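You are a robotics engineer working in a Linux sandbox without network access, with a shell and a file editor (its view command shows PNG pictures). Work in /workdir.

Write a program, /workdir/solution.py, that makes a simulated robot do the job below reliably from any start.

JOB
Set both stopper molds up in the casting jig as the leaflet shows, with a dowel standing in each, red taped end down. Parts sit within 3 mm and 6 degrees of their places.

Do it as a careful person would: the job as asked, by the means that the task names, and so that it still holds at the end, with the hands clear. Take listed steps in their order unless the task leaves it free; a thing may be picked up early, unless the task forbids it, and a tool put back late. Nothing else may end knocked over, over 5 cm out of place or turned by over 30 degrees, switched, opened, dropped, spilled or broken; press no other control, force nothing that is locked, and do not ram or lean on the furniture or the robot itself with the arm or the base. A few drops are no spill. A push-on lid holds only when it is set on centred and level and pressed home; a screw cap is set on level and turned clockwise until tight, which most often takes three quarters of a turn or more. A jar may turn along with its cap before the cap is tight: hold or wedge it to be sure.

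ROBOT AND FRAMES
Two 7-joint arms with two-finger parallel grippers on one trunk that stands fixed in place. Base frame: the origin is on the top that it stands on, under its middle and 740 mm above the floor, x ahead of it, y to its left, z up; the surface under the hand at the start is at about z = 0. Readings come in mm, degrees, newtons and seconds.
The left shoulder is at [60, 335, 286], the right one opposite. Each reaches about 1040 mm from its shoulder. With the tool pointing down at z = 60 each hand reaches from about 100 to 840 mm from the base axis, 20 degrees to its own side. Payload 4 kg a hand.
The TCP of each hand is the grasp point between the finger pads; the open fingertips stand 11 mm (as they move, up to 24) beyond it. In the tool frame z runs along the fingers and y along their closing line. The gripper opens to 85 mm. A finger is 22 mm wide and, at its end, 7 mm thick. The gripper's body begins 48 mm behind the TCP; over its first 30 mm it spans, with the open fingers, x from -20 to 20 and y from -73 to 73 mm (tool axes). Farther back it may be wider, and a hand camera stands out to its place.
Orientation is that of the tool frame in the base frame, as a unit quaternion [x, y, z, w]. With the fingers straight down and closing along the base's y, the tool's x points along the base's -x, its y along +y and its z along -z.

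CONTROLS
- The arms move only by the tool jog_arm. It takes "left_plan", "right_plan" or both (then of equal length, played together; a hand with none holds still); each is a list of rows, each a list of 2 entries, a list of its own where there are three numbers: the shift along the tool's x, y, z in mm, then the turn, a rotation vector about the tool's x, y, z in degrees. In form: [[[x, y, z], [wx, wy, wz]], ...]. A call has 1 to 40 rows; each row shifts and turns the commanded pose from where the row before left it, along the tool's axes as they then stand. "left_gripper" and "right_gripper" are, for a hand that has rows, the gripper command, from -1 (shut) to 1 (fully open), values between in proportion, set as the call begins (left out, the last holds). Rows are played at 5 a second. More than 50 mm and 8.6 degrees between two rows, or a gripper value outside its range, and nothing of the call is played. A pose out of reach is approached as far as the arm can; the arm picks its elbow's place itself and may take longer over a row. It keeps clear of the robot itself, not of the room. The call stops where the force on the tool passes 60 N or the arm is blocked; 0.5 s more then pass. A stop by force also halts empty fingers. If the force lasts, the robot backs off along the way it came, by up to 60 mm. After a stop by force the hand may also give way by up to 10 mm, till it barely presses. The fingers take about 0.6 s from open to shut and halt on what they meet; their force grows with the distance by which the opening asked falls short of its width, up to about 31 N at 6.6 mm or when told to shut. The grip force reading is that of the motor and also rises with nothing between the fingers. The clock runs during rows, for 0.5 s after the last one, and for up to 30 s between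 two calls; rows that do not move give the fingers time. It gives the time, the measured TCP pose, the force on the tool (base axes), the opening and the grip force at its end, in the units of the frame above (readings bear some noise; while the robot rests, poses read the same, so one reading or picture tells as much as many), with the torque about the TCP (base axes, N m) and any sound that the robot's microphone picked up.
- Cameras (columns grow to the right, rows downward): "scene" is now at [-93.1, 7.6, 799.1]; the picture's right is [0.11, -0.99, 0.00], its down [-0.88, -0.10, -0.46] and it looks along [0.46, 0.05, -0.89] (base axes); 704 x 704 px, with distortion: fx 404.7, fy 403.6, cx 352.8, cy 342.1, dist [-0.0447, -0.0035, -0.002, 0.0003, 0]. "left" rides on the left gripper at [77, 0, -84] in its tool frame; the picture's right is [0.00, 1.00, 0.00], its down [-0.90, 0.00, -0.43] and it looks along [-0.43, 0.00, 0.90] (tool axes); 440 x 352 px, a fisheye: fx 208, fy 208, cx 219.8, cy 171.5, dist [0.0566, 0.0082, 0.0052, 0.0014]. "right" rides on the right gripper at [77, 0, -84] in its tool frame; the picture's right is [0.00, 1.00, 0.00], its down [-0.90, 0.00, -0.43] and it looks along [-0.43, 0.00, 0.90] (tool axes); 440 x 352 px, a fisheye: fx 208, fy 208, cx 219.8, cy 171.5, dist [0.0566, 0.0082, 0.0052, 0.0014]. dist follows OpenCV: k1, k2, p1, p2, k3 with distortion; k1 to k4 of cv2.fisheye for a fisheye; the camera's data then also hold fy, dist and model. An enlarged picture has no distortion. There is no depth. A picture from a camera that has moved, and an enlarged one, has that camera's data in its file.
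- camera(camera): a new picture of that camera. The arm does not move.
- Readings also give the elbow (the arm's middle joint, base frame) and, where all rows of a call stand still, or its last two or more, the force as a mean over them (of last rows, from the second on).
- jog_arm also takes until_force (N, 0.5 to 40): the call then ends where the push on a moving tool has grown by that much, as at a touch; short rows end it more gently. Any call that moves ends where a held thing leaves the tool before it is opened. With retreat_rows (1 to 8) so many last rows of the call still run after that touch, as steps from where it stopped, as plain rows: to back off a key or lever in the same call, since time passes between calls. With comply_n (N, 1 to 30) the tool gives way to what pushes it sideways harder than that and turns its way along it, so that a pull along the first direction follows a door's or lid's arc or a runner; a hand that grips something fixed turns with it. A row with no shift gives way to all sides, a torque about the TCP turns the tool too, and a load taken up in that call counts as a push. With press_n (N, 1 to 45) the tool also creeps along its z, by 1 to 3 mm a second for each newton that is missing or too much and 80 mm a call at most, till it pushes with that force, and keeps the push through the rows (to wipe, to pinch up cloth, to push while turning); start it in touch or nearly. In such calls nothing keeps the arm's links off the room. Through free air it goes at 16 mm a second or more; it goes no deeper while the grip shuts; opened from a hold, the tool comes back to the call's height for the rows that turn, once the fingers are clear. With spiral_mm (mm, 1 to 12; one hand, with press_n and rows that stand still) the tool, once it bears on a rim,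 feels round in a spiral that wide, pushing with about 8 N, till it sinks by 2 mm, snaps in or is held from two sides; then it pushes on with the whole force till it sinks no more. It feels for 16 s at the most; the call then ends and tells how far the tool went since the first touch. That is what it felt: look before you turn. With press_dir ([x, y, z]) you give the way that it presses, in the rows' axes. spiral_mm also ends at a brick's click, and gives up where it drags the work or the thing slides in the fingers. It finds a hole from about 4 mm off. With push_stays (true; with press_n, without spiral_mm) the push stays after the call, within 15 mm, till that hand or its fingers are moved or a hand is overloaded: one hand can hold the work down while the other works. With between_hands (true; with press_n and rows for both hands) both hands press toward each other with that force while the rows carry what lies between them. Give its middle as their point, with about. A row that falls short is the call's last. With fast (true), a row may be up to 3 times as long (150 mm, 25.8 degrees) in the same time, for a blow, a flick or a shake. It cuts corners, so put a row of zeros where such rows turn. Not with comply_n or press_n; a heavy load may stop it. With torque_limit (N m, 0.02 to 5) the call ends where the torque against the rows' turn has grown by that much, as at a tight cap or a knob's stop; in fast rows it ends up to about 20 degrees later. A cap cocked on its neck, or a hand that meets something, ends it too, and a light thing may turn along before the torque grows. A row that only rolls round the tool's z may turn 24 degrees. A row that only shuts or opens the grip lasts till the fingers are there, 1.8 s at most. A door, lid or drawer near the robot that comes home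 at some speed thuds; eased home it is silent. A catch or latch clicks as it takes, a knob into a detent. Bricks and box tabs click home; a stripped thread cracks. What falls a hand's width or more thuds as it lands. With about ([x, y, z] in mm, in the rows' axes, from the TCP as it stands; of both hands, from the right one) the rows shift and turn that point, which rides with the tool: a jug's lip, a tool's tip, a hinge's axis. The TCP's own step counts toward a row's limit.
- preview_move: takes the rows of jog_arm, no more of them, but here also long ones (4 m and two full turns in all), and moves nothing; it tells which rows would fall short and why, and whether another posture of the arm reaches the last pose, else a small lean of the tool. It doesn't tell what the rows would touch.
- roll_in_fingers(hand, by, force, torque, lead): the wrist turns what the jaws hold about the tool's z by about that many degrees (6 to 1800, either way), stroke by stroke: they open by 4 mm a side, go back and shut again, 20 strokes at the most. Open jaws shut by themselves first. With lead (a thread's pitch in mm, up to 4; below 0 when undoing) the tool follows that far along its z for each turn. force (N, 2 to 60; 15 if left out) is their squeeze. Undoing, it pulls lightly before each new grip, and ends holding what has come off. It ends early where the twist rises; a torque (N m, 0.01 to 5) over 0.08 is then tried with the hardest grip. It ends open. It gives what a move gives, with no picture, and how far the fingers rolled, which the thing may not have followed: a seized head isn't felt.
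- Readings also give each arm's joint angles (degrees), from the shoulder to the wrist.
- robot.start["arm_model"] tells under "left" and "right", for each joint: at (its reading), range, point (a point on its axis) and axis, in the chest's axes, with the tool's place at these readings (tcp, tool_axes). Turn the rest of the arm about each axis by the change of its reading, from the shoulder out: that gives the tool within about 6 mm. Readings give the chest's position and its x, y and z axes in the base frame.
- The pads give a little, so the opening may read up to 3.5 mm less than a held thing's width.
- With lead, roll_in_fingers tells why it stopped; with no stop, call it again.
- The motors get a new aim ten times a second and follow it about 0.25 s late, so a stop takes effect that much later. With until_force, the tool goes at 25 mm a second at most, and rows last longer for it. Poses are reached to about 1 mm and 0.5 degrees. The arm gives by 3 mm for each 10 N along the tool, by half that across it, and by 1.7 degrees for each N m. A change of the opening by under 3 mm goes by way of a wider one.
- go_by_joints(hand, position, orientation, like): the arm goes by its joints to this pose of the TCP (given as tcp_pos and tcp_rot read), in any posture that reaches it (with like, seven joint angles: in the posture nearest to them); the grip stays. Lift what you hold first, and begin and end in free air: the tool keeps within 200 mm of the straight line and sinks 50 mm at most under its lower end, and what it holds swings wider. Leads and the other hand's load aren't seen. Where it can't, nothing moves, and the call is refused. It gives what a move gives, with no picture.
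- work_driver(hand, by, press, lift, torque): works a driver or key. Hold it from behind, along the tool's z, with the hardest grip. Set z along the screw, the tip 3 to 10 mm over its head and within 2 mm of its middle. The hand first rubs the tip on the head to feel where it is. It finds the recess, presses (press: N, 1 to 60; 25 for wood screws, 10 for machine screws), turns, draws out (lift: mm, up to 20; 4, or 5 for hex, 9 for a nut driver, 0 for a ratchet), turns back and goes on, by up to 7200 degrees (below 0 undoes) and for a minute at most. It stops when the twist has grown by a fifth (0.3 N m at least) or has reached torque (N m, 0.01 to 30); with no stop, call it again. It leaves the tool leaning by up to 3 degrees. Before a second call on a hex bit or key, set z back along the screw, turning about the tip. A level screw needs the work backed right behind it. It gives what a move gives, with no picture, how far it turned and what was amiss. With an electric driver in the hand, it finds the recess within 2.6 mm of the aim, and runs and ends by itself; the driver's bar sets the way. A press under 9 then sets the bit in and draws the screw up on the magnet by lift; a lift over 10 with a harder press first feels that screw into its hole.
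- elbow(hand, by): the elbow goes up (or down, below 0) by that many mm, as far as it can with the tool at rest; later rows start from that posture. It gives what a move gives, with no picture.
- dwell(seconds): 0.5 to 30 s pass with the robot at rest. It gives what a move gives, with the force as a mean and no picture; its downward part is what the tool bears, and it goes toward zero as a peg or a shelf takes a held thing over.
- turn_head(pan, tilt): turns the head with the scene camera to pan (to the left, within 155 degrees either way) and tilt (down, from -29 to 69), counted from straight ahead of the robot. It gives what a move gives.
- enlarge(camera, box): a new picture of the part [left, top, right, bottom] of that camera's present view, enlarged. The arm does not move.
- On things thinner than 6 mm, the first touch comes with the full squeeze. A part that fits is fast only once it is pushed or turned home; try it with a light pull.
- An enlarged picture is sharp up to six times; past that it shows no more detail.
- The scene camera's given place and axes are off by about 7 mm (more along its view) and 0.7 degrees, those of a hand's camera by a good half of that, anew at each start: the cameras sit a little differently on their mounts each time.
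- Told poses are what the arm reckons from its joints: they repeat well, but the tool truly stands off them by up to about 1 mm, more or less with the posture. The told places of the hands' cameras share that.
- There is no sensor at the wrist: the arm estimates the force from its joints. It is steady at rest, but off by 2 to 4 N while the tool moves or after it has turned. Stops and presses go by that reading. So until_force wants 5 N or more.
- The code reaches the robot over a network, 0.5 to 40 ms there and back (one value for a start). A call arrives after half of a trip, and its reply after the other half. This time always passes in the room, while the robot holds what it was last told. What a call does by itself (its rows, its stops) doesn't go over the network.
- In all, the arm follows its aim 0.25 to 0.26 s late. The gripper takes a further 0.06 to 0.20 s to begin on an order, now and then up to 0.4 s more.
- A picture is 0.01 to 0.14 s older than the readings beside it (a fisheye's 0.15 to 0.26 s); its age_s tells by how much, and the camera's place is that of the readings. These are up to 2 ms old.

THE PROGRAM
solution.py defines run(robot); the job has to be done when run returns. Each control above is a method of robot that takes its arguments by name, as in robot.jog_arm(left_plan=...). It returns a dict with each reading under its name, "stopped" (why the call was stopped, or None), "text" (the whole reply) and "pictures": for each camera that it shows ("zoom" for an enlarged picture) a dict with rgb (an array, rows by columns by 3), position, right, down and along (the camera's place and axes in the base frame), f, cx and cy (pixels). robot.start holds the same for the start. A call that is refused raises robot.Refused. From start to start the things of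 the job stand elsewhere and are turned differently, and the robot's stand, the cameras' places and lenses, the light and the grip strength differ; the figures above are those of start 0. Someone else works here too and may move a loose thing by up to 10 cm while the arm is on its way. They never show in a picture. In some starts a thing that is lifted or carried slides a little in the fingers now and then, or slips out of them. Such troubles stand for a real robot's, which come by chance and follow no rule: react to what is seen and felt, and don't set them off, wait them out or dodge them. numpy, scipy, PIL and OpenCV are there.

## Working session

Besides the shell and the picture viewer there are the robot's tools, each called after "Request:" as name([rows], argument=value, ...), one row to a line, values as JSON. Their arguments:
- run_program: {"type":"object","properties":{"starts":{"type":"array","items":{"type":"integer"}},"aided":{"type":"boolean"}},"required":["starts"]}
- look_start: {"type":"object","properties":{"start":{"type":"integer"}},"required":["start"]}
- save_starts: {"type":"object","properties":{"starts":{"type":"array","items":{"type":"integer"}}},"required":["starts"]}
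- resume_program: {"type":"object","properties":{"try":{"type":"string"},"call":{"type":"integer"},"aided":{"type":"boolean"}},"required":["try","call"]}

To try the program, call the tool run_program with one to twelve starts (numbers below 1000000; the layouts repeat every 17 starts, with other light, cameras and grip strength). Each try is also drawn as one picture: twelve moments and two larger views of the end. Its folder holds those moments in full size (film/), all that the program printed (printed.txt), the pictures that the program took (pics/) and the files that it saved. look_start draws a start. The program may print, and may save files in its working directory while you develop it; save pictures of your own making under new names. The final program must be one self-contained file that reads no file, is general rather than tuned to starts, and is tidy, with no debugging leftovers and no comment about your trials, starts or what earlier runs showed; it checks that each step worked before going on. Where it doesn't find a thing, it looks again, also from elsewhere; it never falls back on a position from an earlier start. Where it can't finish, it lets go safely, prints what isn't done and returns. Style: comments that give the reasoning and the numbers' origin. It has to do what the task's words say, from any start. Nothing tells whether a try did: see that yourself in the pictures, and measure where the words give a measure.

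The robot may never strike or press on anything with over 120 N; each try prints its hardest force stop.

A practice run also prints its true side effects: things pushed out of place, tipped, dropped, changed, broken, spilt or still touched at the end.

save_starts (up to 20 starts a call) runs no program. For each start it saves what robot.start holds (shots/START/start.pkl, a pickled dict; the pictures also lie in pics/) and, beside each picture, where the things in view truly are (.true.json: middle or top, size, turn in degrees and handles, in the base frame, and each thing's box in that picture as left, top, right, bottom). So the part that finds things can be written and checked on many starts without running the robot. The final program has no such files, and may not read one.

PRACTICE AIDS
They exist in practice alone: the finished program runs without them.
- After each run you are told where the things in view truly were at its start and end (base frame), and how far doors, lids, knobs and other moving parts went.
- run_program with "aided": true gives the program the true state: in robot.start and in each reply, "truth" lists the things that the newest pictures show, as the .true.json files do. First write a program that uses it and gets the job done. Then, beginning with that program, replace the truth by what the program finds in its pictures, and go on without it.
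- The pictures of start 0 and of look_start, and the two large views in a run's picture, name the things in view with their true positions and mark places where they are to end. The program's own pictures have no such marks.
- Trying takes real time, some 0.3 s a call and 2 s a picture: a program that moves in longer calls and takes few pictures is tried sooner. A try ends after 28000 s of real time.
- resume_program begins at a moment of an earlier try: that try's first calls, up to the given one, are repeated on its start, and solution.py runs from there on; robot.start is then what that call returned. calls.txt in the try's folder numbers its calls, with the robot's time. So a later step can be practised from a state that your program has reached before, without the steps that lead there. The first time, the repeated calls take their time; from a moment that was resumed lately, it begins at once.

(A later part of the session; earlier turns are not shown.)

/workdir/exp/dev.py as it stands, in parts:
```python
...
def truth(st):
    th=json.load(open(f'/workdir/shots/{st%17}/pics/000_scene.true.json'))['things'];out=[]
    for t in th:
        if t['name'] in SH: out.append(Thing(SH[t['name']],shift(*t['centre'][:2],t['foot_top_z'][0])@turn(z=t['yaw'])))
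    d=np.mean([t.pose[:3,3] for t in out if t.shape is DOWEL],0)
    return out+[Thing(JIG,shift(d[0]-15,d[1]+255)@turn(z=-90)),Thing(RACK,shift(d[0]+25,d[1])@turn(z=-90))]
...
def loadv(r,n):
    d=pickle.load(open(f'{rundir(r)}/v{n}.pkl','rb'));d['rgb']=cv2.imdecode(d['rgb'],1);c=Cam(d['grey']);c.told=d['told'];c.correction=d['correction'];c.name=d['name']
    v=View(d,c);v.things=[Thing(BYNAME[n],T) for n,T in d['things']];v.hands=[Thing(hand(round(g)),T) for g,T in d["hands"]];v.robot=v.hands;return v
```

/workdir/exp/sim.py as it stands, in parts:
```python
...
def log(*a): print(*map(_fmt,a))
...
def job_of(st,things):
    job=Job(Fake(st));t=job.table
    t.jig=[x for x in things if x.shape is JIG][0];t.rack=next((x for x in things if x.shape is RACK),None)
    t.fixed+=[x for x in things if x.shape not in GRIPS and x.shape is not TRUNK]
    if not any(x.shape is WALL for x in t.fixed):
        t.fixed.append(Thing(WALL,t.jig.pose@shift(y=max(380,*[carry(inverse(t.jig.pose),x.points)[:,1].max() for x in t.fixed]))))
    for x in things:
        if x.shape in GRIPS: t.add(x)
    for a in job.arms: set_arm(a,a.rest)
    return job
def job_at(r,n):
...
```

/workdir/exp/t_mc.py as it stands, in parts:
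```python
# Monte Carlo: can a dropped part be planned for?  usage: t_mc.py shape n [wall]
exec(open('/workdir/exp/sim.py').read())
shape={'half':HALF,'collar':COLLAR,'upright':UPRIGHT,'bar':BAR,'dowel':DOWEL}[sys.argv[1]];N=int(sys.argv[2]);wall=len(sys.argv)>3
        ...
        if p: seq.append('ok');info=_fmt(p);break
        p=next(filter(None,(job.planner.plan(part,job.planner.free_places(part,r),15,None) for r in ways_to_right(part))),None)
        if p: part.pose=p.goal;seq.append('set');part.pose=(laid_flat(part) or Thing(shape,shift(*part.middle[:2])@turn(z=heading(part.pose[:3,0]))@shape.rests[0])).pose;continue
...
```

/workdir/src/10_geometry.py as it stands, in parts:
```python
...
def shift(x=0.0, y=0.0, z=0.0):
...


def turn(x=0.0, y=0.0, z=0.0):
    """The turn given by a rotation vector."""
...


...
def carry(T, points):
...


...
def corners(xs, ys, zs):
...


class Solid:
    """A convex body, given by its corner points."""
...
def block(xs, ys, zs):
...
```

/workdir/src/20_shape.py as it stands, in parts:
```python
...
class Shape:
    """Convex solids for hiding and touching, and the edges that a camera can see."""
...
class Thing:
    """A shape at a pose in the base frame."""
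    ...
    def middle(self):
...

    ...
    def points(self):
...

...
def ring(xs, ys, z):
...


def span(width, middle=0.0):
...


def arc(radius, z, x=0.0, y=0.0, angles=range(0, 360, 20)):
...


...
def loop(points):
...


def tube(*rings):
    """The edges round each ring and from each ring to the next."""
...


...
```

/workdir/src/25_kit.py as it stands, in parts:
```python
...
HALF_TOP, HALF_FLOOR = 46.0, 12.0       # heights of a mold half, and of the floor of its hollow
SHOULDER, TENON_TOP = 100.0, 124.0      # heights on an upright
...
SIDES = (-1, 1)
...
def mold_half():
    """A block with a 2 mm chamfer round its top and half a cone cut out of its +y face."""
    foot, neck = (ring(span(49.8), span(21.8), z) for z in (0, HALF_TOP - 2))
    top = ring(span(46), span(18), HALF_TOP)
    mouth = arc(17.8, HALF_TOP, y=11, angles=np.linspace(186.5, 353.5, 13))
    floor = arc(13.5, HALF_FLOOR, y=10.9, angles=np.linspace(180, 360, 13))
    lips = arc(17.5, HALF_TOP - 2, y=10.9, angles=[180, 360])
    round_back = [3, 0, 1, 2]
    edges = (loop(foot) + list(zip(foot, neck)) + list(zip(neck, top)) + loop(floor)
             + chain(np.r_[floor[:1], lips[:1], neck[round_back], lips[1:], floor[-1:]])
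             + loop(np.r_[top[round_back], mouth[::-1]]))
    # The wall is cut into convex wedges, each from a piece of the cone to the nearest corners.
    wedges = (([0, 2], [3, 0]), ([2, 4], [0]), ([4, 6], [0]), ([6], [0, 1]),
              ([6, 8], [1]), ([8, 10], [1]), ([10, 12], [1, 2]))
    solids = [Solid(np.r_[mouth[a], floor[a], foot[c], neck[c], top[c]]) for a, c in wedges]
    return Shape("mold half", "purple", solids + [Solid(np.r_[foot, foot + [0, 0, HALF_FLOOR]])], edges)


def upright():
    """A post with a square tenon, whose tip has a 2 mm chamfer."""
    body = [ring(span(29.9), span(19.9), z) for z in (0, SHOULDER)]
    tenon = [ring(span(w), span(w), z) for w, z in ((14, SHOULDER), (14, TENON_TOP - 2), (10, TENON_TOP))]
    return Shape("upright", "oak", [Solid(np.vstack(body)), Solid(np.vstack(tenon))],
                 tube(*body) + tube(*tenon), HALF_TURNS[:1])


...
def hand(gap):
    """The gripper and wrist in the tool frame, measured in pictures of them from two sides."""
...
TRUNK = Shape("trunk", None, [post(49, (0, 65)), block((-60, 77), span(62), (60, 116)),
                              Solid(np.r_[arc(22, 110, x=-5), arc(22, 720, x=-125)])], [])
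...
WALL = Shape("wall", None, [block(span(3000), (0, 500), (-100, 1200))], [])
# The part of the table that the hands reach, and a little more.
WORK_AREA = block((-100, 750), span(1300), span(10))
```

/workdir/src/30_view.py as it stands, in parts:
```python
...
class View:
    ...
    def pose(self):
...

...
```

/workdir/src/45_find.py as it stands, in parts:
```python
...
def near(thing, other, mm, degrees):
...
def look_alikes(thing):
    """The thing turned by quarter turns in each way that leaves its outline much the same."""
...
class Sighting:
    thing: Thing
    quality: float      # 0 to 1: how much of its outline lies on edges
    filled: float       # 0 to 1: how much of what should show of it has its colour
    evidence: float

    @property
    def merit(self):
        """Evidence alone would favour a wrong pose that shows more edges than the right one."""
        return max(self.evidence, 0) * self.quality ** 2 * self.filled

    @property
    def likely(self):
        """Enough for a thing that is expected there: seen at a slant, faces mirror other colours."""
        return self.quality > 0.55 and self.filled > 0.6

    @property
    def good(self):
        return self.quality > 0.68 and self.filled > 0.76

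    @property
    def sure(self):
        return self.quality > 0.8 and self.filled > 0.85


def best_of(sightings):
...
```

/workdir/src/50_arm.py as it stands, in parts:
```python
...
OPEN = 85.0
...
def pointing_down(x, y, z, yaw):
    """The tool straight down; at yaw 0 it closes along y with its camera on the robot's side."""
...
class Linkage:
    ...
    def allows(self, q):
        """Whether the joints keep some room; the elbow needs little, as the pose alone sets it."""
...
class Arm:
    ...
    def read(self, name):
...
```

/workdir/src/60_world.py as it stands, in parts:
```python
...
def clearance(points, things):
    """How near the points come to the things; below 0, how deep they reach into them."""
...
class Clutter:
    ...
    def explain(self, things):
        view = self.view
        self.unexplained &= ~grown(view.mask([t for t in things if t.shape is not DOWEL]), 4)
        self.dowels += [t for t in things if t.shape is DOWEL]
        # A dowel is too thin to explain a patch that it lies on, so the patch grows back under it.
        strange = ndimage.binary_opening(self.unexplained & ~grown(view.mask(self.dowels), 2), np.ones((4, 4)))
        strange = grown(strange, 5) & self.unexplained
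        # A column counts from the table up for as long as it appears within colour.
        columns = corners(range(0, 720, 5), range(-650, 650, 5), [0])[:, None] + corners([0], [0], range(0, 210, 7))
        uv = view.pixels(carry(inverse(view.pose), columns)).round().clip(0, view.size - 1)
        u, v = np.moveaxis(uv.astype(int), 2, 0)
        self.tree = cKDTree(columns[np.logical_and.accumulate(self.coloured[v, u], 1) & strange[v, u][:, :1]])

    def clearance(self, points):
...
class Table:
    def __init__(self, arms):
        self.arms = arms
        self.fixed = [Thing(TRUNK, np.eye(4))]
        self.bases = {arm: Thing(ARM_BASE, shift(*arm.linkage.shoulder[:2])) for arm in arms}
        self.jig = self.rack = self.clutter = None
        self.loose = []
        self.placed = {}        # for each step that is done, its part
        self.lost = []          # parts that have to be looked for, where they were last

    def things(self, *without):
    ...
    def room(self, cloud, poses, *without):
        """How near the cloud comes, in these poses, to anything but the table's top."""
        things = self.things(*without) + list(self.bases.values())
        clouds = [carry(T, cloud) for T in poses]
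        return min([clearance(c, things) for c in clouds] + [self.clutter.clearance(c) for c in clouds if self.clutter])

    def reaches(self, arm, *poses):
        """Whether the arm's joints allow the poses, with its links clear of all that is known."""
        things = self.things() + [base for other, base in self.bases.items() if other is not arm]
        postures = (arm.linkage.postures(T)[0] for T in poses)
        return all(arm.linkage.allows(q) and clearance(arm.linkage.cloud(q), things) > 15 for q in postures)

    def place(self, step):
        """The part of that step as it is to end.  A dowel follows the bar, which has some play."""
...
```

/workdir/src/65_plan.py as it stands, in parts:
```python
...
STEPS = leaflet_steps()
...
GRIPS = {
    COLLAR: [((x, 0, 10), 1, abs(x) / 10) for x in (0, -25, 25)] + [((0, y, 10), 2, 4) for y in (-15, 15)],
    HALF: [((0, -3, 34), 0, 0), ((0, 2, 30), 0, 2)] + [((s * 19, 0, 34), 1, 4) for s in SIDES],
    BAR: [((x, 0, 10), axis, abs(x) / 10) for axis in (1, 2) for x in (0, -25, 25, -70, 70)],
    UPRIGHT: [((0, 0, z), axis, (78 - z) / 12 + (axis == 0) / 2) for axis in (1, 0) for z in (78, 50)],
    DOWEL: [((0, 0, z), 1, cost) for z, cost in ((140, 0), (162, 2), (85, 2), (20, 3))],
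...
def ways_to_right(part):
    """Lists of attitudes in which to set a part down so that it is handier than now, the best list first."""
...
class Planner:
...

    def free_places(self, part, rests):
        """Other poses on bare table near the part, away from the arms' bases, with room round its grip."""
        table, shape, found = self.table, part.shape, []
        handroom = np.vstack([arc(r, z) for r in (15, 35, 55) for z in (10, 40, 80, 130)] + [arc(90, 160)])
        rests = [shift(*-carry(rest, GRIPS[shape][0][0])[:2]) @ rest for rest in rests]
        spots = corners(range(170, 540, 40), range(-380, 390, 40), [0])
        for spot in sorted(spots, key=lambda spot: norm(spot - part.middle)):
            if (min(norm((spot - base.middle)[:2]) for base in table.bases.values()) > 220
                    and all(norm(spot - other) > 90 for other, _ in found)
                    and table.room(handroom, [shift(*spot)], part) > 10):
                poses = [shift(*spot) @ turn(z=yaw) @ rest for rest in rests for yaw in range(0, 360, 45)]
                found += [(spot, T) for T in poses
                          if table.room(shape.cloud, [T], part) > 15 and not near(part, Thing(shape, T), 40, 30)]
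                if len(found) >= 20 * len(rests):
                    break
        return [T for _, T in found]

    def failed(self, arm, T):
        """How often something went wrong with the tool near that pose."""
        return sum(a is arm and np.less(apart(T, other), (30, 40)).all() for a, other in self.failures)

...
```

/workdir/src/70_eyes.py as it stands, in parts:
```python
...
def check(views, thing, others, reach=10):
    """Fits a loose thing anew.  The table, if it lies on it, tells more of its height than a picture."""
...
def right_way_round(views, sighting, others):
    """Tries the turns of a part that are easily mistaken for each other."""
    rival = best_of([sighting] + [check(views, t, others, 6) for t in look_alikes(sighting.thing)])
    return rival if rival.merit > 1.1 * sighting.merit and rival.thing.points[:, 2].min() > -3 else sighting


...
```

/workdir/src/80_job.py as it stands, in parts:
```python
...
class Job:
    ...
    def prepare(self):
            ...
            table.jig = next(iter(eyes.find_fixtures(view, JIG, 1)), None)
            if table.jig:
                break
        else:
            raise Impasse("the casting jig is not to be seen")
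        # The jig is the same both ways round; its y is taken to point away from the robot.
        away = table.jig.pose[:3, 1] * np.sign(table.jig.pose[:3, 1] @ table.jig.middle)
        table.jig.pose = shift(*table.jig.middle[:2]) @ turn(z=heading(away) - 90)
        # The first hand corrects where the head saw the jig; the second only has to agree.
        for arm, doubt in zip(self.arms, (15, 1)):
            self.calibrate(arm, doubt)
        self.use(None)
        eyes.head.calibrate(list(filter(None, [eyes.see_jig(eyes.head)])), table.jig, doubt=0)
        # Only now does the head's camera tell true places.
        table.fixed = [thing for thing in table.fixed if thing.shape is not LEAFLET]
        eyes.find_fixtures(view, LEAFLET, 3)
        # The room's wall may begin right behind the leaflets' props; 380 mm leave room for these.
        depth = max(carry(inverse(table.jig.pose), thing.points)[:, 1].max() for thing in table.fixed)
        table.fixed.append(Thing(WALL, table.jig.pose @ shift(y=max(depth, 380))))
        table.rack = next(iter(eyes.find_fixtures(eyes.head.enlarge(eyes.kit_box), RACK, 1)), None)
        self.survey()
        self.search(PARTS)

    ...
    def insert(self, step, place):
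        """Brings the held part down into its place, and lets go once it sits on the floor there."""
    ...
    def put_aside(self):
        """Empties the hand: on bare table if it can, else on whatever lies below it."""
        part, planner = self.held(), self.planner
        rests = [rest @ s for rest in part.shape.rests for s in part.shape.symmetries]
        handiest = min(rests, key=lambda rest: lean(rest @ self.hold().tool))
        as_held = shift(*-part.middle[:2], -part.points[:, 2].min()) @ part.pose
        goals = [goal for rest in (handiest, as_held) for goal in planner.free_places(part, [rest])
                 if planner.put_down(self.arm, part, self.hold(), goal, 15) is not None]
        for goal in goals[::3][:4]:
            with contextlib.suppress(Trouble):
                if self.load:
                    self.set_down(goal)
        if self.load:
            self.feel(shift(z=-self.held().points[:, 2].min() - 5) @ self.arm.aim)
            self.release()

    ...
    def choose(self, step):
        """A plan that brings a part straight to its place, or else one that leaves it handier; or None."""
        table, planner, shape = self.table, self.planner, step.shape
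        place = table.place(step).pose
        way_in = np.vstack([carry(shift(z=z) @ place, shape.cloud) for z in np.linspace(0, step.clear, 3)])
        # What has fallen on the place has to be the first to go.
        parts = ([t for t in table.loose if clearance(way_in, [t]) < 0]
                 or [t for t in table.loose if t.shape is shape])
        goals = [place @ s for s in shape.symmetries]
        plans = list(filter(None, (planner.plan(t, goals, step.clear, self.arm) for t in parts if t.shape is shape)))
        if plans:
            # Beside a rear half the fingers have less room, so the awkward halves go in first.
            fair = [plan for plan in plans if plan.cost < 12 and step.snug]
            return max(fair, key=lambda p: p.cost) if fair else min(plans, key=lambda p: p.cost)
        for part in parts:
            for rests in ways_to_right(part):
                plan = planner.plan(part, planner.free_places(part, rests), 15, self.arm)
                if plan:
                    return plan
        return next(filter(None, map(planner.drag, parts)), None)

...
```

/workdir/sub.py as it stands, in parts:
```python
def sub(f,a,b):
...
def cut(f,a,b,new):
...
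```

```bash
cd /workdir; cat > /tmp/ed.py <<'E'
import sys; sys.path.insert(0,'/workdir')
from sub import *
# chamfers
sub('25_kit.py','''    """A block with a 2 mm chamfer round its top and half a cone cut out of its +y face."""
    foot, neck = (ring(span(49.8), span(21.8), z) for z in (0, HALF_TOP - 2))
    top = ring(span(46), span(18), HALF_TOP)
''','''    """A block with chamfers round its top and underside, and half a cone cut out of its +y face."""
    foot, neck = (ring(span(49.8), span(21.8), z) for z in (1.5, HALF_TOP - 2))
    sole, top = ring(span(47), span(19), 0), ring(span(46), span(18), HALF_TOP)
''')
sub('25_kit.py','edges = (loop(foot) + list','edges = (tube(sole, foot) + list')
sub('25_kit.py','[Solid(np.r_[foot, foot + [0, 0, HALF_FLOOR]])], edges)','[base], edges)')
sub('25_kit.py','''    return Shape("mold half"''','''    base = Solid(np.r_[sole, foot, ring(span(49.8), span(21.8), HALF_FLOOR)])
    return Shape("mold half"''')
sub('25_kit.py','''    """A post with a square tenon, whose tip has a 2 mm chamfer."""
    body = [ring(span(29.9), span(19.9), z) for z in (0, SHOULDER)]
''','''    """A post with a square tenon; both ends are chamfered."""
    body = [ring(span(27), span(17), 0)] + [ring(span(29.9), span(19.9), z) for z in (1.5, SHOULDER)]
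''')
# keep-out
sub('25_kit.py','''# The part of the table that the hands reach''','''# The next workplace to either side; a leaflet is the tallest thing there.
NEIGHBOUR = Shape("neighbouring workplace", None, [block(span(1000), (-250, 500), (0, 280))], [])
# The part of the table that the hands reach''')
sub('60_world.py','''        self.bases = {arm''','''        self.off_limits = []    # room that the arms keep out of, whatever stands in it
        self.bases = {arm''')
sub('60_world.py','''        things = self.things(*without) + list(self.bases.values())
        clouds = [carry(T, cloud) for T in poses]
        return min([clearance(c, things) for c in clouds] + [self.clutter.clearance(c) for c in clouds if self.clutter])
''','''        things = self.things(*without) + self.off_limits + [b for b in self.bases.values() if b not in without]
        clouds = [carry(T, cloud) for T in poses]
        return min([clearance(c, things) for c in clouds] + [self.clutter.clearance(c) for c in clouds if self.clutter])
''')
sub('60_world.py','''        things = self.things() + [base for other, base in self.bases.items() if other is not arm]
        postures = (arm.linkage.postures(T)[0] for T in poses)
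        return all(arm.linkage.allows(q) and clearance(arm.linkage.cloud(q), things) > 15 for q in postures)
''','''        postures = (arm.linkage.postures(T)[0] for T in poses)
        return all(arm.linkage.allows(q) and self.room(arm.linkage.cloud(q), [np.eye(4)], self.bases[arm]) > 15
                   for q in postures)
''')
sub('60_world.py','range(-650, 650, 5)','range(-750, 750, 5)')
sub('80_job.py','''        table.fixed.append(Thing(WALL, table.jig.pose @ shift(y=max(depth, 380))))
''','''        table.off_limits.append(Thing(WALL, table.jig.pose @ shift(y=max(depth, 380))))
''')
sub('80_job.py','''        # The first hand corrects''','''        # The head cannot make out what stands over 640 mm to the side of the jig.
        table.off_limits += [Thing(NEIGHBOUR, table.jig.pose @ shift(s * (640 + NEIGHBOUR.size[0] / 2))) for s in SIDES]
        # The first hand corrects''')
sub('exp/sim.py',"""    t.fixed+=[x for x in things if x.shape not in GRIPS and x.shape is not TRUNK]
    if not any(x.shape is WALL for x in t.fixed):
        t.fixed.append(""","""    t.fixed+=[x for x in things if x.shape not in GRIPS and x.shape not in (TRUNK,WALL)]
    t.off_limits+=[Thing(NEIGHBOUR,t.jig.pose@shift(s*1140)) for s in SIDES]
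    if 1:
        t.off_limits.append(""")
# free places
cut('65_plan.py','    def free_places(self','    def failed(self','''    def open_spots(self, part):
        """Three spots on bare table, not far from the part, which a hand reaches from many sides."""
        table, cloud, rated, found = self.table, hand(OPEN).cloud[::15], [], []
        for spot in corners(range(170, 540, 40), range(-380, 390, 40), [0]):
            if table.room(np.r_[arc(20, 10), arc(45, 10)], [shift(*spot)], part) > 15:
                leaning = [pointing_down(*spot[:2], 50, yaw) @ turn(y=-45) for yaw in range(0, 360, 45)]
                sides = sum(table.room(cloud, [T], part) > 10 and any(table.reaches(arm, T) for arm in table.arms)
                            for T in leaning)
                rated.append((norm(spot - part.middle) / 200 - sides, spot))
        for _, spot in sorted(rated, key=lambda entry: entry[0]):
            if all(norm(spot - other) > 70 for other in found):
                found.append(spot)
        return found[:3]

    def free_places(self, part, spots, rests):
        """New poses for the part, with its grip over one of the spots and room all round."""
        shape = part.shape
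        poses = [shift(*spot) @ turn(z=yaw) @ shift(*-carry(rest, GRIPS[shape][0][0])[:2]) @ rest
                 for spot in spots for rest in rests for yaw in range(0, 360, 45)]
        return [T for T in poses if self.table.room(shape.cloud, [T], part) > 15 and not near(part, Thing(shape, T), 30, 30)]

''')
sub('80_job.py','''        goals = [goal for rest in (handiest, as_held) for goal in planner.free_places(part, [rest])
''','''        spots = planner.open_spots(part)
        goals = [goal for rest in (handiest, as_held) for goal in planner.free_places(part, spots, [rest])
''')
sub('80_job.py','''            for rests in ways_to_right(part):
                plan = planner.plan(part, planner.free_places(part, rests), 15, self.arm)
''','''            spots = planner.open_spots(part)
            for rests in ways_to_right(part):
                plan = planner.plan(part, planner.free_places(part, spots, rests), 15, self.arm)
''')
sub('exp/t_mc.py','job.planner.free_places(part,r)','job.planner.free_places(part,spots,r)')
sub('exp/t_mc.py',"        p=next(filter","        spots=job.planner.open_spots(part)\n        p=next(filter")
# ambiguity
sub('45_find.py','''    evidence: float

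''','''    evidence: float
    lead: float = np.inf    # its merit against that of the best other way round

''')
sub('70_eyes.py','''    rival = best_of([sighting] + [check(views, t, others, 6) for t in look_alikes(sighting.thing)])
    return rival if rival.merit > 1.1 * sighting.merit and rival.thing.points[:, 2].min() > -3 else sighting
''','''    rivals = [check(views, t, others, 6) for t in look_alikes(sighting.thing)]
    rivals = [sighting] + [rival for rival in rivals if rival.thing.points[:, 2].min() > -3]
    chosen = best_of(rivals) if best_of(rivals).merit > 1.1 * sighting.merit else sighting
    chosen.lead = chosen.merit / max([rival.merit for rival in rivals if rival is not chosen] + [1])
    return chosen
''')
E
python /tmp/ed.py
cat > /tmp/t3.py <<'E'
exec(open('/workdir/exp/sim.py').read())
import re,os
res=collections.defaultdict(list)
for d in sorted(glob.glob('/workdir/runs/02[2-6]_start*')):
    r=os.path.basename(d);st=int(r.split('start')[1]);T=truth(st)
    for line in open(d+'/log.txt'):
        if '> attempt' in line: break
        m=re.match(r'\d+s #(\d+)   candidate <(mold half|upright|bridge bar|collar) \[(\S+) (\S+) ',line)
        if not m: continue
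        p=np.array([float(m[3]),float(m[4])]);t=min(T,key=lambda t:norm(t.middle[:2]-p))
        if norm(t.middle[:2]-p)>10 or t.shape.name!=m[2]: continue
        v=loadv(r,int(m[1]));s=check([v],t,v.things,6);s2=right_way_round([v],s,v.things)
        res[m[2]].append((s2.lead,s2 is s,s.quality,s.filled,*(s.thing.middle-t.middle)))
for k,a in res.items():
    a=np.array(a,float);print(k,len(a),'kept',a[:,1].mean(),'lead',np.sort(a[:,0])[:8],'q',np.sort(a[:,2])[:4],'f',np.sort(a[:,3])[:3],'err',a[:,4:].mean(0),a[:,4:].std(0))
for r,n in (('026_start14',287),('026_start14',277),('026_start14',304),('026_start14',334),('026_start14',337)):
    v=loadv(r,n);t=min(v.things,key=lambda t:norm(t.middle-[226,267,25]));o=[x for x in v.things if x is not t]
    s=right_way_round([v],check([v],t,o),o);log(n,s,s.lead,s.thing.pose[:3,2],s.thing.pose[:3,1])
job=job_at(3,469);t0=time.time();p=job.choose(STEPS[3]);log(p,p.goal,time.time()-t0,job.planner.open_spots(p.part))
E
python /tmp/t3.py
```

```text
collar 17 kept 1.0 lead [125.15 285.31 286.29 289.75 305.3  316.82 321.65 327.32] q [0.77 0.95 0.96 0.96] f [0.81 0.95 0.99] err [ 0.12  0.41 -0.58] [1.15 0.59 0.26]
mold half 71 kept 0.9295774647887324 lead [0.97 1.06 1.17 1.19 1.2  1.21 1.21 1.21] q [0.77 0.78 0.81 0.83] f [0.84 0.84 0.84] err [-0.28  0.19  0.42] [0.75 0.53 0.13]
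bridge bar 17 kept 1.0 lead [  2.05 281.19 291.8  292.   293.43 313.15 314.99 319.63] q [0.97 0.97 0.99 0.99] f [0.99 1.   1.  ] err [-0.23  0.25  0.69] [0.52 0.5  0.41]
upright 34 kept 1.0 lead [2.76 3.83 4.26 4.52 4.55 4.57 4.58 4.6 ] q [0.9  0.92 0.93 0.93] f [0.99 0.99 0.99] err [-0.57  0.13  0.39] [1.01 0.58 0.15]
287 <mold half [295.8 129.1 33.4] yaw 89.8 up [0.01 -0 1]> q0.78 f0.94 e18 0.98 [-0 -0.01 1] [-1 0 -0]
277 <mold half [226.4 266.5 26.0] yaw 127.5 up [1 0 -0]> q0.98 f0.97 e171 1.02 [0.64 0.77 -0] [0.77 -0.64 0]
304 <mold half [226.5 266.5 25.7] yaw -155.4 up [1 0 0]> q0.99 f1.00 e215 1.03 [0.64 0.77 0] [0.77 -0.64 0]
334 <mold half [225.0 268.0 26.8] yaw 150.3 up [-1 0 -0]> q0.86 f0.99 e228 1.14 [0.59 0.81 -0] [-0.81 0.59 0]
337 <mold half [223.4 268.9 26.8] yaw 54.4 up [-1 -0 0]> q0.89 f0.96 e204 1.16 [0.51 0.86 0] [-0.86 0.51 -0]
Plan(right <mold half [485.7 -370.7 24.9] yaw -61.2 up [1 0 -0.01]> tcp [485.9 -390.7 51.1] lean 30/60 cam -90/135 w 22 gc 4.7 open 42 cost 16.9) T([212.1 182.1 0] cam -45 lean 180) 1.54 [[250.0 300.0 0] [210.0 180.0 0] [250.0 -380.0 0]]
```

```bash
cd /workdir; sed -i 's/^        res\[m\[2\]\].append/        if s2 is not s or s2.lead<1.15: log(r,m[1],t,s,s2,s2.lead,"|",line.strip()[20:])\n        res[m[2]].append/; /^for k,a in res/,$d' /tmp/t3.py; python /tmp/t3.py | sed 's/mold half//g'
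```

```text
023_start13 66 < [258.0 226.0 23.0] yaw 145.0 up [0 0 1]> < [259.5 225.9 23.4] yaw 144.3 up [0 0 1]> q0.83 f0.99 e117 < [259.5 225.9 23.4] yaw 144.3 up [0 0 1]> q0.83 f0.99 e117 0.97 | < [259.8 226.1 23.0] yaw 144.3 up [-0 -0 1]> q0.91 f0.99 e133
023_start16 58 < [330.0 278.0 23.0] yaw 166.0 up [0 0 1]> < [330.7 278.8 23.3] yaw 165.8 up [0 0 1]> q0.84 f1.00 e109 < [330.5 278.7 23.5] yaw 165.8 up [0 -0 -1]> q0.99 f1.00 e105 1.35 | < [331.1 279.0 22.9] yaw 165.7 up [-0 -0 1]> q0.85 f1.00 e115
023_start16 59 < [421.0 -116.0 23.0] yaw 118.0 up [0 0 1]> < [420.7 -115.3 23.4] yaw 117.9 up [0 0 1]> q0.77 f1.00 e102 < [420.5 -115.3 23.5] yaw 117.8 up [0 -0 -1]> q0.99 f1.00 e100 1.42 | < [420.2 -115.1 22.8] yaw 117.8 up [-0 0 -1]> q0.99 f1.00 e73
023_start22 55 < [167.0 314.0 23.0] yaw 127.0 up [0 0 1]> < [166.6 313.9 23.4] yaw 127.4 up [0 0 1]> q0.78 f0.94 e120 < [166.6 313.8 23.3] yaw 127.4 up [0 -0.01 -1]> q0.96 f0.94 e108 1.35 | < [166.8 314.1 23.0] yaw 127.4 up [0 -0 1]> q0.93 f0.94 e143
026_start16 52 < [330.0 278.0 23.0] yaw 166.0 up [0 0 1]> < [330.9 278.7 23.4] yaw 165.8 up [0 0 1]> q0.85 f1.00 e108 < [330.7 278.6 23.5] yaw 165.7 up [0 -0 -1]> q0.98 f1.00 e99 1.21 | < [331.3 279.0 22.9] yaw 165.7 up [-0 -0 1]> q0.90 f1.00 e113
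026_start16 53 < [421.0 -116.0 23.0] yaw 118.0 up [0 0 1]> < [420.6 -115.4 23.4] yaw 117.8 up [0 0 1]> q0.81 f1.00 e104 < [420.4 -115.4 23.5] yaw 117.8 up [0 -0 -1]> q0.97 f1.00 e99 1.24 | < [421.1 -115.5 23.1] yaw 117.8 up [-0 -0 1]> q0.83 f1.00 e105
026_start3 52 < [489.0 331.0 23.0] yaw 32.0 up [0 0 1]> < [488.0 330.0 23.1] yaw 31.4 up [-0 -0 1]> q0.89 f1.00 e137 < [488.0 330.0 23.1] yaw 31.4 up [-0 -0 1]> q0.89 f1.00 e137 1.06 | < [488.1 330.1 23.0] yaw 31.4 up [-0 -0 1]> q0.98 f1.00 e149
```

```bash
cd /workdir && wc -l src/*.py && cat build.sh
```

```text
    16 src/00_head.py
   105 src/10_geometry.py
   136 src/20_shape.py
   102 src/25_kit.py
   114 src/30_view.py
   146 src/40_fit.py
   304 src/45_find.py
   255 src/50_arm.py
   122 src/60_world.py
   305 src/65_plan.py
   215 src/70_eyes.py
   475 src/80_job.py
  2295 total
#!/bin/bash
# usage: build.sh [extra files...]
cd /workdir; cat src/[0-9]*.py "$@" > solution.py; python -c "import ast;ast.parse(open('solution.py').read())"
```

```bash
cd /workdir && cat src/00_head.py src/10_geometry.py src/20_shape.py src/25_kit.py
```

```text
"""Sets two stopper molds up in the casting jig."""
import collections
import contextlib
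import functools
import itertools
from dataclasses import dataclass

import cv2
import numpy as np
from numpy.linalg import norm
from scipy import ndimage
from scipy.optimize import least_squares
from scipy.spatial import ConvexHull, cKDTree
from scipy.spatial.transform import Rotation


# ---------------------------------------------------------------------------
# Geometry.  Poses are 4x4 matrices; lengths are in mm and angles in degrees.
# ---------------------------------------------------------------------------

def pose(position=(0, 0, 0), rotation=np.eye(3)):
    T = np.eye(4)
    T[:3, :3], T[:3, 3] = rotation, position
    return T


def shift(x=0.0, y=0.0, z=0.0):
    return pose((x, y, z))


def turn(x=0.0, y=0.0, z=0.0):
    """The turn given by a rotation vector."""
    return pose(rotation=cv2.Rodrigues(np.radians([x, y, z]))[0])


def nudge(v):
    """The pose made of the shift v[:3] and the turn v[3:]."""
    return shift(*v[:3]) @ turn(*v[3:6])


def inverse(T):
    return pose(-T[:3, :3].T @ T[:3, 3], T[:3, :3].T)


def carry(T, points):
    return np.asarray(points, float) @ T[:3, :3].T + T[:3, 3]


def rotvec(T):
    return Rotation.from_matrix(T[:3, :3]).as_rotvec(degrees=True)


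def moved(T, v):
    """T shifted by v[:3] and turned by v[3:] about its own origin, both in the outer axes."""
    return pose(T[:3, 3] + v[:3], turn(*v[3:6])[:3, :3] @ T[:3, :3])


def difference(A, B):
    """The v for which moved(B, v) is A."""
    return np.r_[A[:3, 3] - B[:3, 3], rotvec(A @ inverse(B))]


def apart(A, B):
    """Distance and angle between two poses."""
    v = difference(A, B)
    return norm(v[:3]), norm(v[3:])


def between(poses, mm=25.0, degrees=8.0):
    """The poses after the first, with so many between them that no step is larger than that."""
    found = []
    for begin, goal in zip(poses, poses[1:]):
        way = difference(goal, begin)
        count = int(max(norm(way[:3]) / mm, norm(way[3:]) / degrees)) + 1
        found += [moved(begin, way * k / count) for k in range(1, count + 1)]
    return found


def unit(v):
    return v / np.maximum(norm(v, axis=-1, keepdims=True), 1e-9)


def heading(v):
    return np.degrees(np.arctan2(v[1], v[0]))


def wrap(angle):
    return (angle + 180) % 360 - 180


def corners(xs, ys, zs):
    return np.array(list(itertools.product(xs, ys, zs)), float)


class Solid:
    """A convex body, given by its corner points."""

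    def __init__(self, points):
        self.points = np.asarray(points, float)
        planes = np.unique(ConvexHull(self.points).equations.round(5), axis=0)
        self.normals, self.offsets = planes[:, :3], planes[:, 3]

    def distance(self, points):
        """How far points lie outside (below 0: inside); near a corner it errs on the short side."""
        return (points @ self.normals.T + self.offsets).max(-1)

    def hides(self, points, eye, grow):
        """Whether the body, grown by so much, stands between each point and the eye."""
        outside = points @ self.normals.T + self.offsets - grow
        rate = (eye - points) @ self.normals.T
        rate[np.abs(rate) < 1e-9] = 1e-9
        crossing = -outside / rate
        enters = np.where(rate < 0, crossing, 0).max(1).clip(0)
        leaves = np.where(rate > 0, crossing, 1).min(1).clip(None, 1)
        return enters < leaves


def block(xs, ys, zs):
    return Solid(corners(xs, ys, zs))


# ---------------------------------------------------------------------------
# The shapes of the kit.  Each has its origin in the middle of its underside,
# x along its length and z up.
# ---------------------------------------------------------------------------

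class Shape:
    """Convex solids for hiding and touching, and the edges that a camera can see."""

    def __init__(self, name, colour, solids, edges, alike=()):
        self.name, self.colour, self.solids = name, colour, solids
        self.edges = np.array(edges, float)
        self.points = np.vstack([s.points for s in solids])
        self.size = np.ptp(self.points, axis=0)
        self.middle = self.points.min(0) + self.size / 2
        # The turns about its middle after which the shape is the same as before.
        self.symmetries = [np.eye(4)] + [shift(*self.middle) @ turn(*v) @ shift(*-self.middle)
                                         for v in alike]

    def edges_seen_from(self, eye):
        return self.edges

    def solids_seen_from(self, eye):
        """A hand's camera does not see its own housing."""
        return [s for s in self.solids if s.distance(eye) > 8]

    def hides(self, points, eye, grow):
        return np.any([s.hides(points, eye, grow) for s in self.solids_seen_from(eye)], axis=0)

    def cloud(self):
        """Points at most 5 mm apart all over the shape, for checks of clearance."""
        found = []
        for solid in self.solids:
            spans = zip(solid.points.min(0), solid.points.max(0))
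            grid = corners(*[np.linspace(a, b, int((b - a) / 5) + 2) for a, b in spans])
            depth = solid.distance(grid)
            found += [grid[(depth < 0.1) & (depth > -3)], solid.points]
        found = np.vstack(found)
        return found[np.unique((found / 2.5).round(), axis=0, return_index=True)[1]]

    def rests(self):
        """The different ways in which it can lie on a level top, with its middle over the origin.

        The first is the right way up.  Nothing stays standing that is over 7 times as high as wide.
        """
        found = []
        for v in ((0, 0), (90, 0), (-90, 0), (0, 90), (0, -90), (180, 0)):
            size = np.abs(carry(turn(*v), self.size))
            known = [(other @ s)[2, :3] for other in found for s in self.symmetries]
            if size[2] < 7 * size[:2].min() and not any(np.allclose(turn(*v)[2, :3], k) for k in known):
                found.append(shift(z=size[2] / 2) @ turn(*v) @ shift(*-self.middle))
        return found


class Rod(Shape):
    """A round shape: its two long edges lie where the line of sight grazes it."""

    def cloud(self):
        return np.vstack([arc(self.size[0] / 2, z, angles=range(0, 360, 60))
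                          for z in np.arange(0, self.size[2] + 1, 5)])

    def edges_seen_from(self, eye):
        radius = self.size[0] / 2
        graze = np.arccos(min(1, radius / norm(eye[:2])))
        angles = np.arctan2(eye[1], eye[0]) + np.array([-graze, graze])
        sides = [corners([radius * np.cos(a)], [radius * np.sin(a)], [0, self.size[2]]) for a in angles]
        return np.concatenate([self.edges, sides])


@dataclass(eq=False)
class Thing:
    """A shape at a pose in the base frame."""
    shape: Shape
    pose: np.ndarray

    @property
    def middle(self):
        return carry(self.pose, self.shape.middle)

    @property
    def points(self):
        return carry(self.pose, self.shape.points)

    def moved(self, v):
        """Shifted by v[:3], and turned by v[3:] about its middle."""
        return Thing(self.shape, moved(self.pose @ shift(*self.shape.middle), v) @ shift(*-self.shape.middle))


def ring(xs, ys, z):
    return np.array([[xs[0], ys[0], z], [xs[1], ys[0], z], [xs[1], ys[1], z], [xs[0], ys[1], z]], float)


def span(width, middle=0.0):
    return middle - width / 2, middle + width / 2


def arc(radius, z, x=0.0, y=0.0, angles=range(0, 360, 20)):
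    a = np.radians(angles)
    return np.c_[x + radius * np.cos(a), y + radius * np.sin(a), np.full(len(a), z)]


def chain(points):
    return list(zip(points[:-1], points[1:]))


def loop(points):
    return list(zip(points, np.roll(points, -1, axis=0)))


def tube(*rings):
    """The edges round each ring and from each ring to the next."""
    return [e for r in rings for e in loop(r)] + [e for a, b in chain(rings) for e in zip(a, b)]


def plate(name, colour, size, recesses, bores=(), alike=()):
    """A block with a row of recesses (x, y, length, width, floor height) and bores (x, y, diameter)."""
    xs, ys, zs = span(size[0]), span(size[1]), (0, size[2])
    edges = tube(*[ring(xs, ys, z) for z in zs])
    solids, begin = [], xs[0]
    for x, y, length, width, floor in sorted(recesses):
        along, across = span(length, x), span(width, y)
        edges += tube(ring(along, across, floor), ring(along, across, size[2]))
        solids.append(block((begin, along[0]), ys, zs))
        # The side walls reach 1 mm into their neighbours, so that no sight passes between them.
        wide = span(length + 2, x)
        solids += [block(wide, (ys[0], across[0]), zs), block(wide, (across[1], ys[1]), zs)]
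        if floor:
            solids.append(block(wide, ys, (0, floor)))
        begin = along[1]
    solids.append(block((begin, xs[1]), ys, zs))
    edges += [e for x, y, diameter in bores for z in zs for e in loop(arc(diameter / 2, z, x, y))]
    return Shape(name, colour, solids, edges, alike)


# All sizes below were measured in enlarged pictures of the kit, to about 0.2 mm.
MOLD_X, UPRIGHT_X = 48.0, 118.0         # from the jig's middle to a pocket, and to a slot
JIG_TOP, JIG_FLOOR = 24.0, 10.0         # heights of its face, and of the floor of pockets and slots
HALF_TOP, HALF_FLOOR = 46.0, 12.0       # heights of a mold half, and of the floor of its hollow
SHOULDER, TENON_TOP = 100.0, 124.0      # heights on an upright
BAR_HEIGHT = 20.0
DOWEL_LENGTH, TAPE_LENGTH = 170.0, 55.0
SIDES = (-1, 1)
HALF_TURNS = ((0, 0, 180), (180, 0, 0), (0, 180, 0))


def mold_half():
    """A block with chamfers round its top and underside, and half a cone cut out of its +y face."""
    foot, neck = (ring(span(49.8), span(21.8), z) for z in (1.5, HALF_TOP - 2))
    sole, top = ring(span(47), span(19), 0), ring(span(46), span(18), HALF_TOP)
    mouth = arc(17.8, HALF_TOP, y=11, angles=np.linspace(186.5, 353.5, 13))
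    floor = arc(13.5, HALF_FLOOR, y=10.9, angles=np.linspace(180, 360, 13))
    lips = arc(17.5, HALF_TOP - 2, y=10.9, angles=[180, 360])
    round_back = [3, 0, 1, 2]
    edges = (tube(sole, foot) + list(zip(foot, neck)) + list(zip(neck, top)) + loop(floor)
             + chain(np.r_[floor[:1], lips[:1], neck[round_back], lips[1:], floor[-1:]])
             + loop(np.r_[top[round_back], mouth[::-1]]))
    # The wall is cut into convex wedges, each from a piece of the cone to the nearest corners.
    wedges = (([0, 2], [3, 0]), ([2, 4], [0]), ([4, 6], [0]), ([6], [0, 1]),
              ([6, 8], [1]), ([8, 10], [1]), ([10, 12], [1, 2]))
    solids = [Solid(np.r_[mouth[a], floor[a], foot[c], neck[c], top[c]]) for a, c in wedges]
    base = Solid(np.r_[sole, foot, ring(span(49.8), span(21.8), HALF_FLOOR)])
    return Shape("mold half", "purple", solids + [base], edges)


def upright():
    """A post with a square tenon; both ends are chamfered."""
    body = [ring(span(27), span(17), 0)] + [ring(span(29.9), span(19.9), z) for z in (1.5, SHOULDER)]
    tenon = [ring(span(w), span(w), z) for w, z in ((14, SHOULDER), (14, TENON_TOP - 2), (10, TENON_TOP))]
    return Shape("upright", "oak", [Solid(np.vstack(body)), Solid(np.vstack(tenon))],
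                 tube(*body) + tube(*tenon), HALF_TURNS[:1])


def dowel():
    """The taped end is at z = 0.  Both ends have a 1 mm chamfer."""
    rings = [arc(3, 0), arc(4, 1), arc(4, DOWEL_LENGTH - 1), arc(3, DOWEL_LENGTH)]
    edges = [e for r in rings + [arc(4, TAPE_LENGTH)] for e in loop(r)]
    return Rod("dowel", "dowel", [Solid(np.vstack(rings))], edges, [(0, 0, a) for a in range(30, 360, 30)])


def leaflet():
    """A 420 x 300 mm sheet that leans at 60 degrees on a prop; the origin is under its lower edge."""
    sheet = carry(shift(z=3) @ turn(x=60), ring(span(420), (0, 300), 0))
    return Shape("leaflet", "paper", [Solid(np.r_[sheet, ring(span(420), (0, 195), 0)])], loop(sheet))


HALF, UPRIGHT, DOWEL, LEAFLET = mold_half(), upright(), dowel(), leaflet()
JIG = plate("jig", "pine", (299.8, 99.8, JIG_TOP),
            [(s * x, 0, length, width, JIG_FLOOR) for s in SIDES
             for x, length, width in ((MOLD_X, 51.1, 45.1), (UPRIGHT_X, 30.9, 20.9))], alike=HALF_TURNS[:1])
RACK = plate("dowel rack", "pine", (149.9, 89.9, 26), [(s * 40, 22, 31.5, 21.5, 4) for s in SIDES])
RACK_HOLES = [shift(s * 40, -25, 4) for s in SIDES]
COLLAR = plate("collar", "blue", (155.8, 53.8, 20), [(s * MOLD_X, 0, 51.2, 45.2, 0) for s in SIDES],
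               alike=HALF_TURNS)
BAR = plate("bridge bar", "walnut", (275.8, 31.8, BAR_HEIGHT),
            [(s * UPRIGHT_X, 0, 15.5, 15.5, 0) for s in SIDES],
            bores=[(s * MOLD_X, 0, 9.4) for s in SIDES], alike=HALF_TURNS)
PARTS = [COLLAR, HALF, BAR, UPRIGHT, DOWEL]


def post(radius, heights, x=0.0, y=0.0):
    return Solid(np.vstack([arc(radius, z, x, y, range(0, 360, 30)) for z in heights]))


def fingertip(gap):
    """How far beyond the TCP the fingers end: they swing on 57 mm links, from 11 (open) to 24."""
    return np.sqrt(57.0 ** 2 - (gap / 2 - 6) ** 2) - 33


@functools.lru_cache(maxsize=None)
def hand(gap):
    """The gripper and wrist in the tool frame, measured in pictures of them from two sides."""
    y, z = gap / 2, fingertip(gap)
    solids = []
    for s in SIDES:
        links = [(x * width, s * b, c) for x in SIDES for width, b, c in (
            (20, y + 1, z - 39), (20, y + 15, z - 39), (14, y + 31, z - 44), (14, y + 31, z - 53),
            (14, 68, -82), (14, 68, -98), (20, 5, -85))]
        solids += [block(span(22), (s * y, s * (y + 7)), (z - 38, z)),
                   block(span(16), (s * (y + 6), s * (y + 14.5)), (z - 40, z - 6)), Solid(links)]
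    palm = Solid(np.r_[ring(span(40), span(40), -46), ring(span(40), span(84), -78), ring(span(76), span(84), -112)])
    return Shape("hand", None, solids + [
        palm, post(47, (-355, -110)), block((-54, -30), span(36), (-122, -84)),
        block((30, 100), span(36), (-118, -74)), block((30, 82), span(94), (-175, -126))], [])


# The robot's own fixed parts: the foot, bracket and pole of the head, and the arms' bases.
TRUNK = Shape("trunk", None, [post(49, (0, 65)), block((-60, 77), span(62), (60, 116)),
                              Solid(np.r_[arc(22, 110, x=-5), arc(22, 720, x=-125)])], [])
ARM_BASE = Shape("arm base", None, [post(52, (0, 200)), post(85, (200, 345))], [])
WALL = Shape("wall", None, [block(span(3000), (0, 500), (-100, 1200))], [])
# The next workplace to either side; a leaflet is the tallest thing there.
NEIGHBOUR = Shape("neighbouring workplace", None, [block(span(1000), (-250, 500), (0, 280))], [])
# The part of the table that the hands reach, and a little more.
WORK_AREA = block((-100, 750), span(1300), span(10))
```

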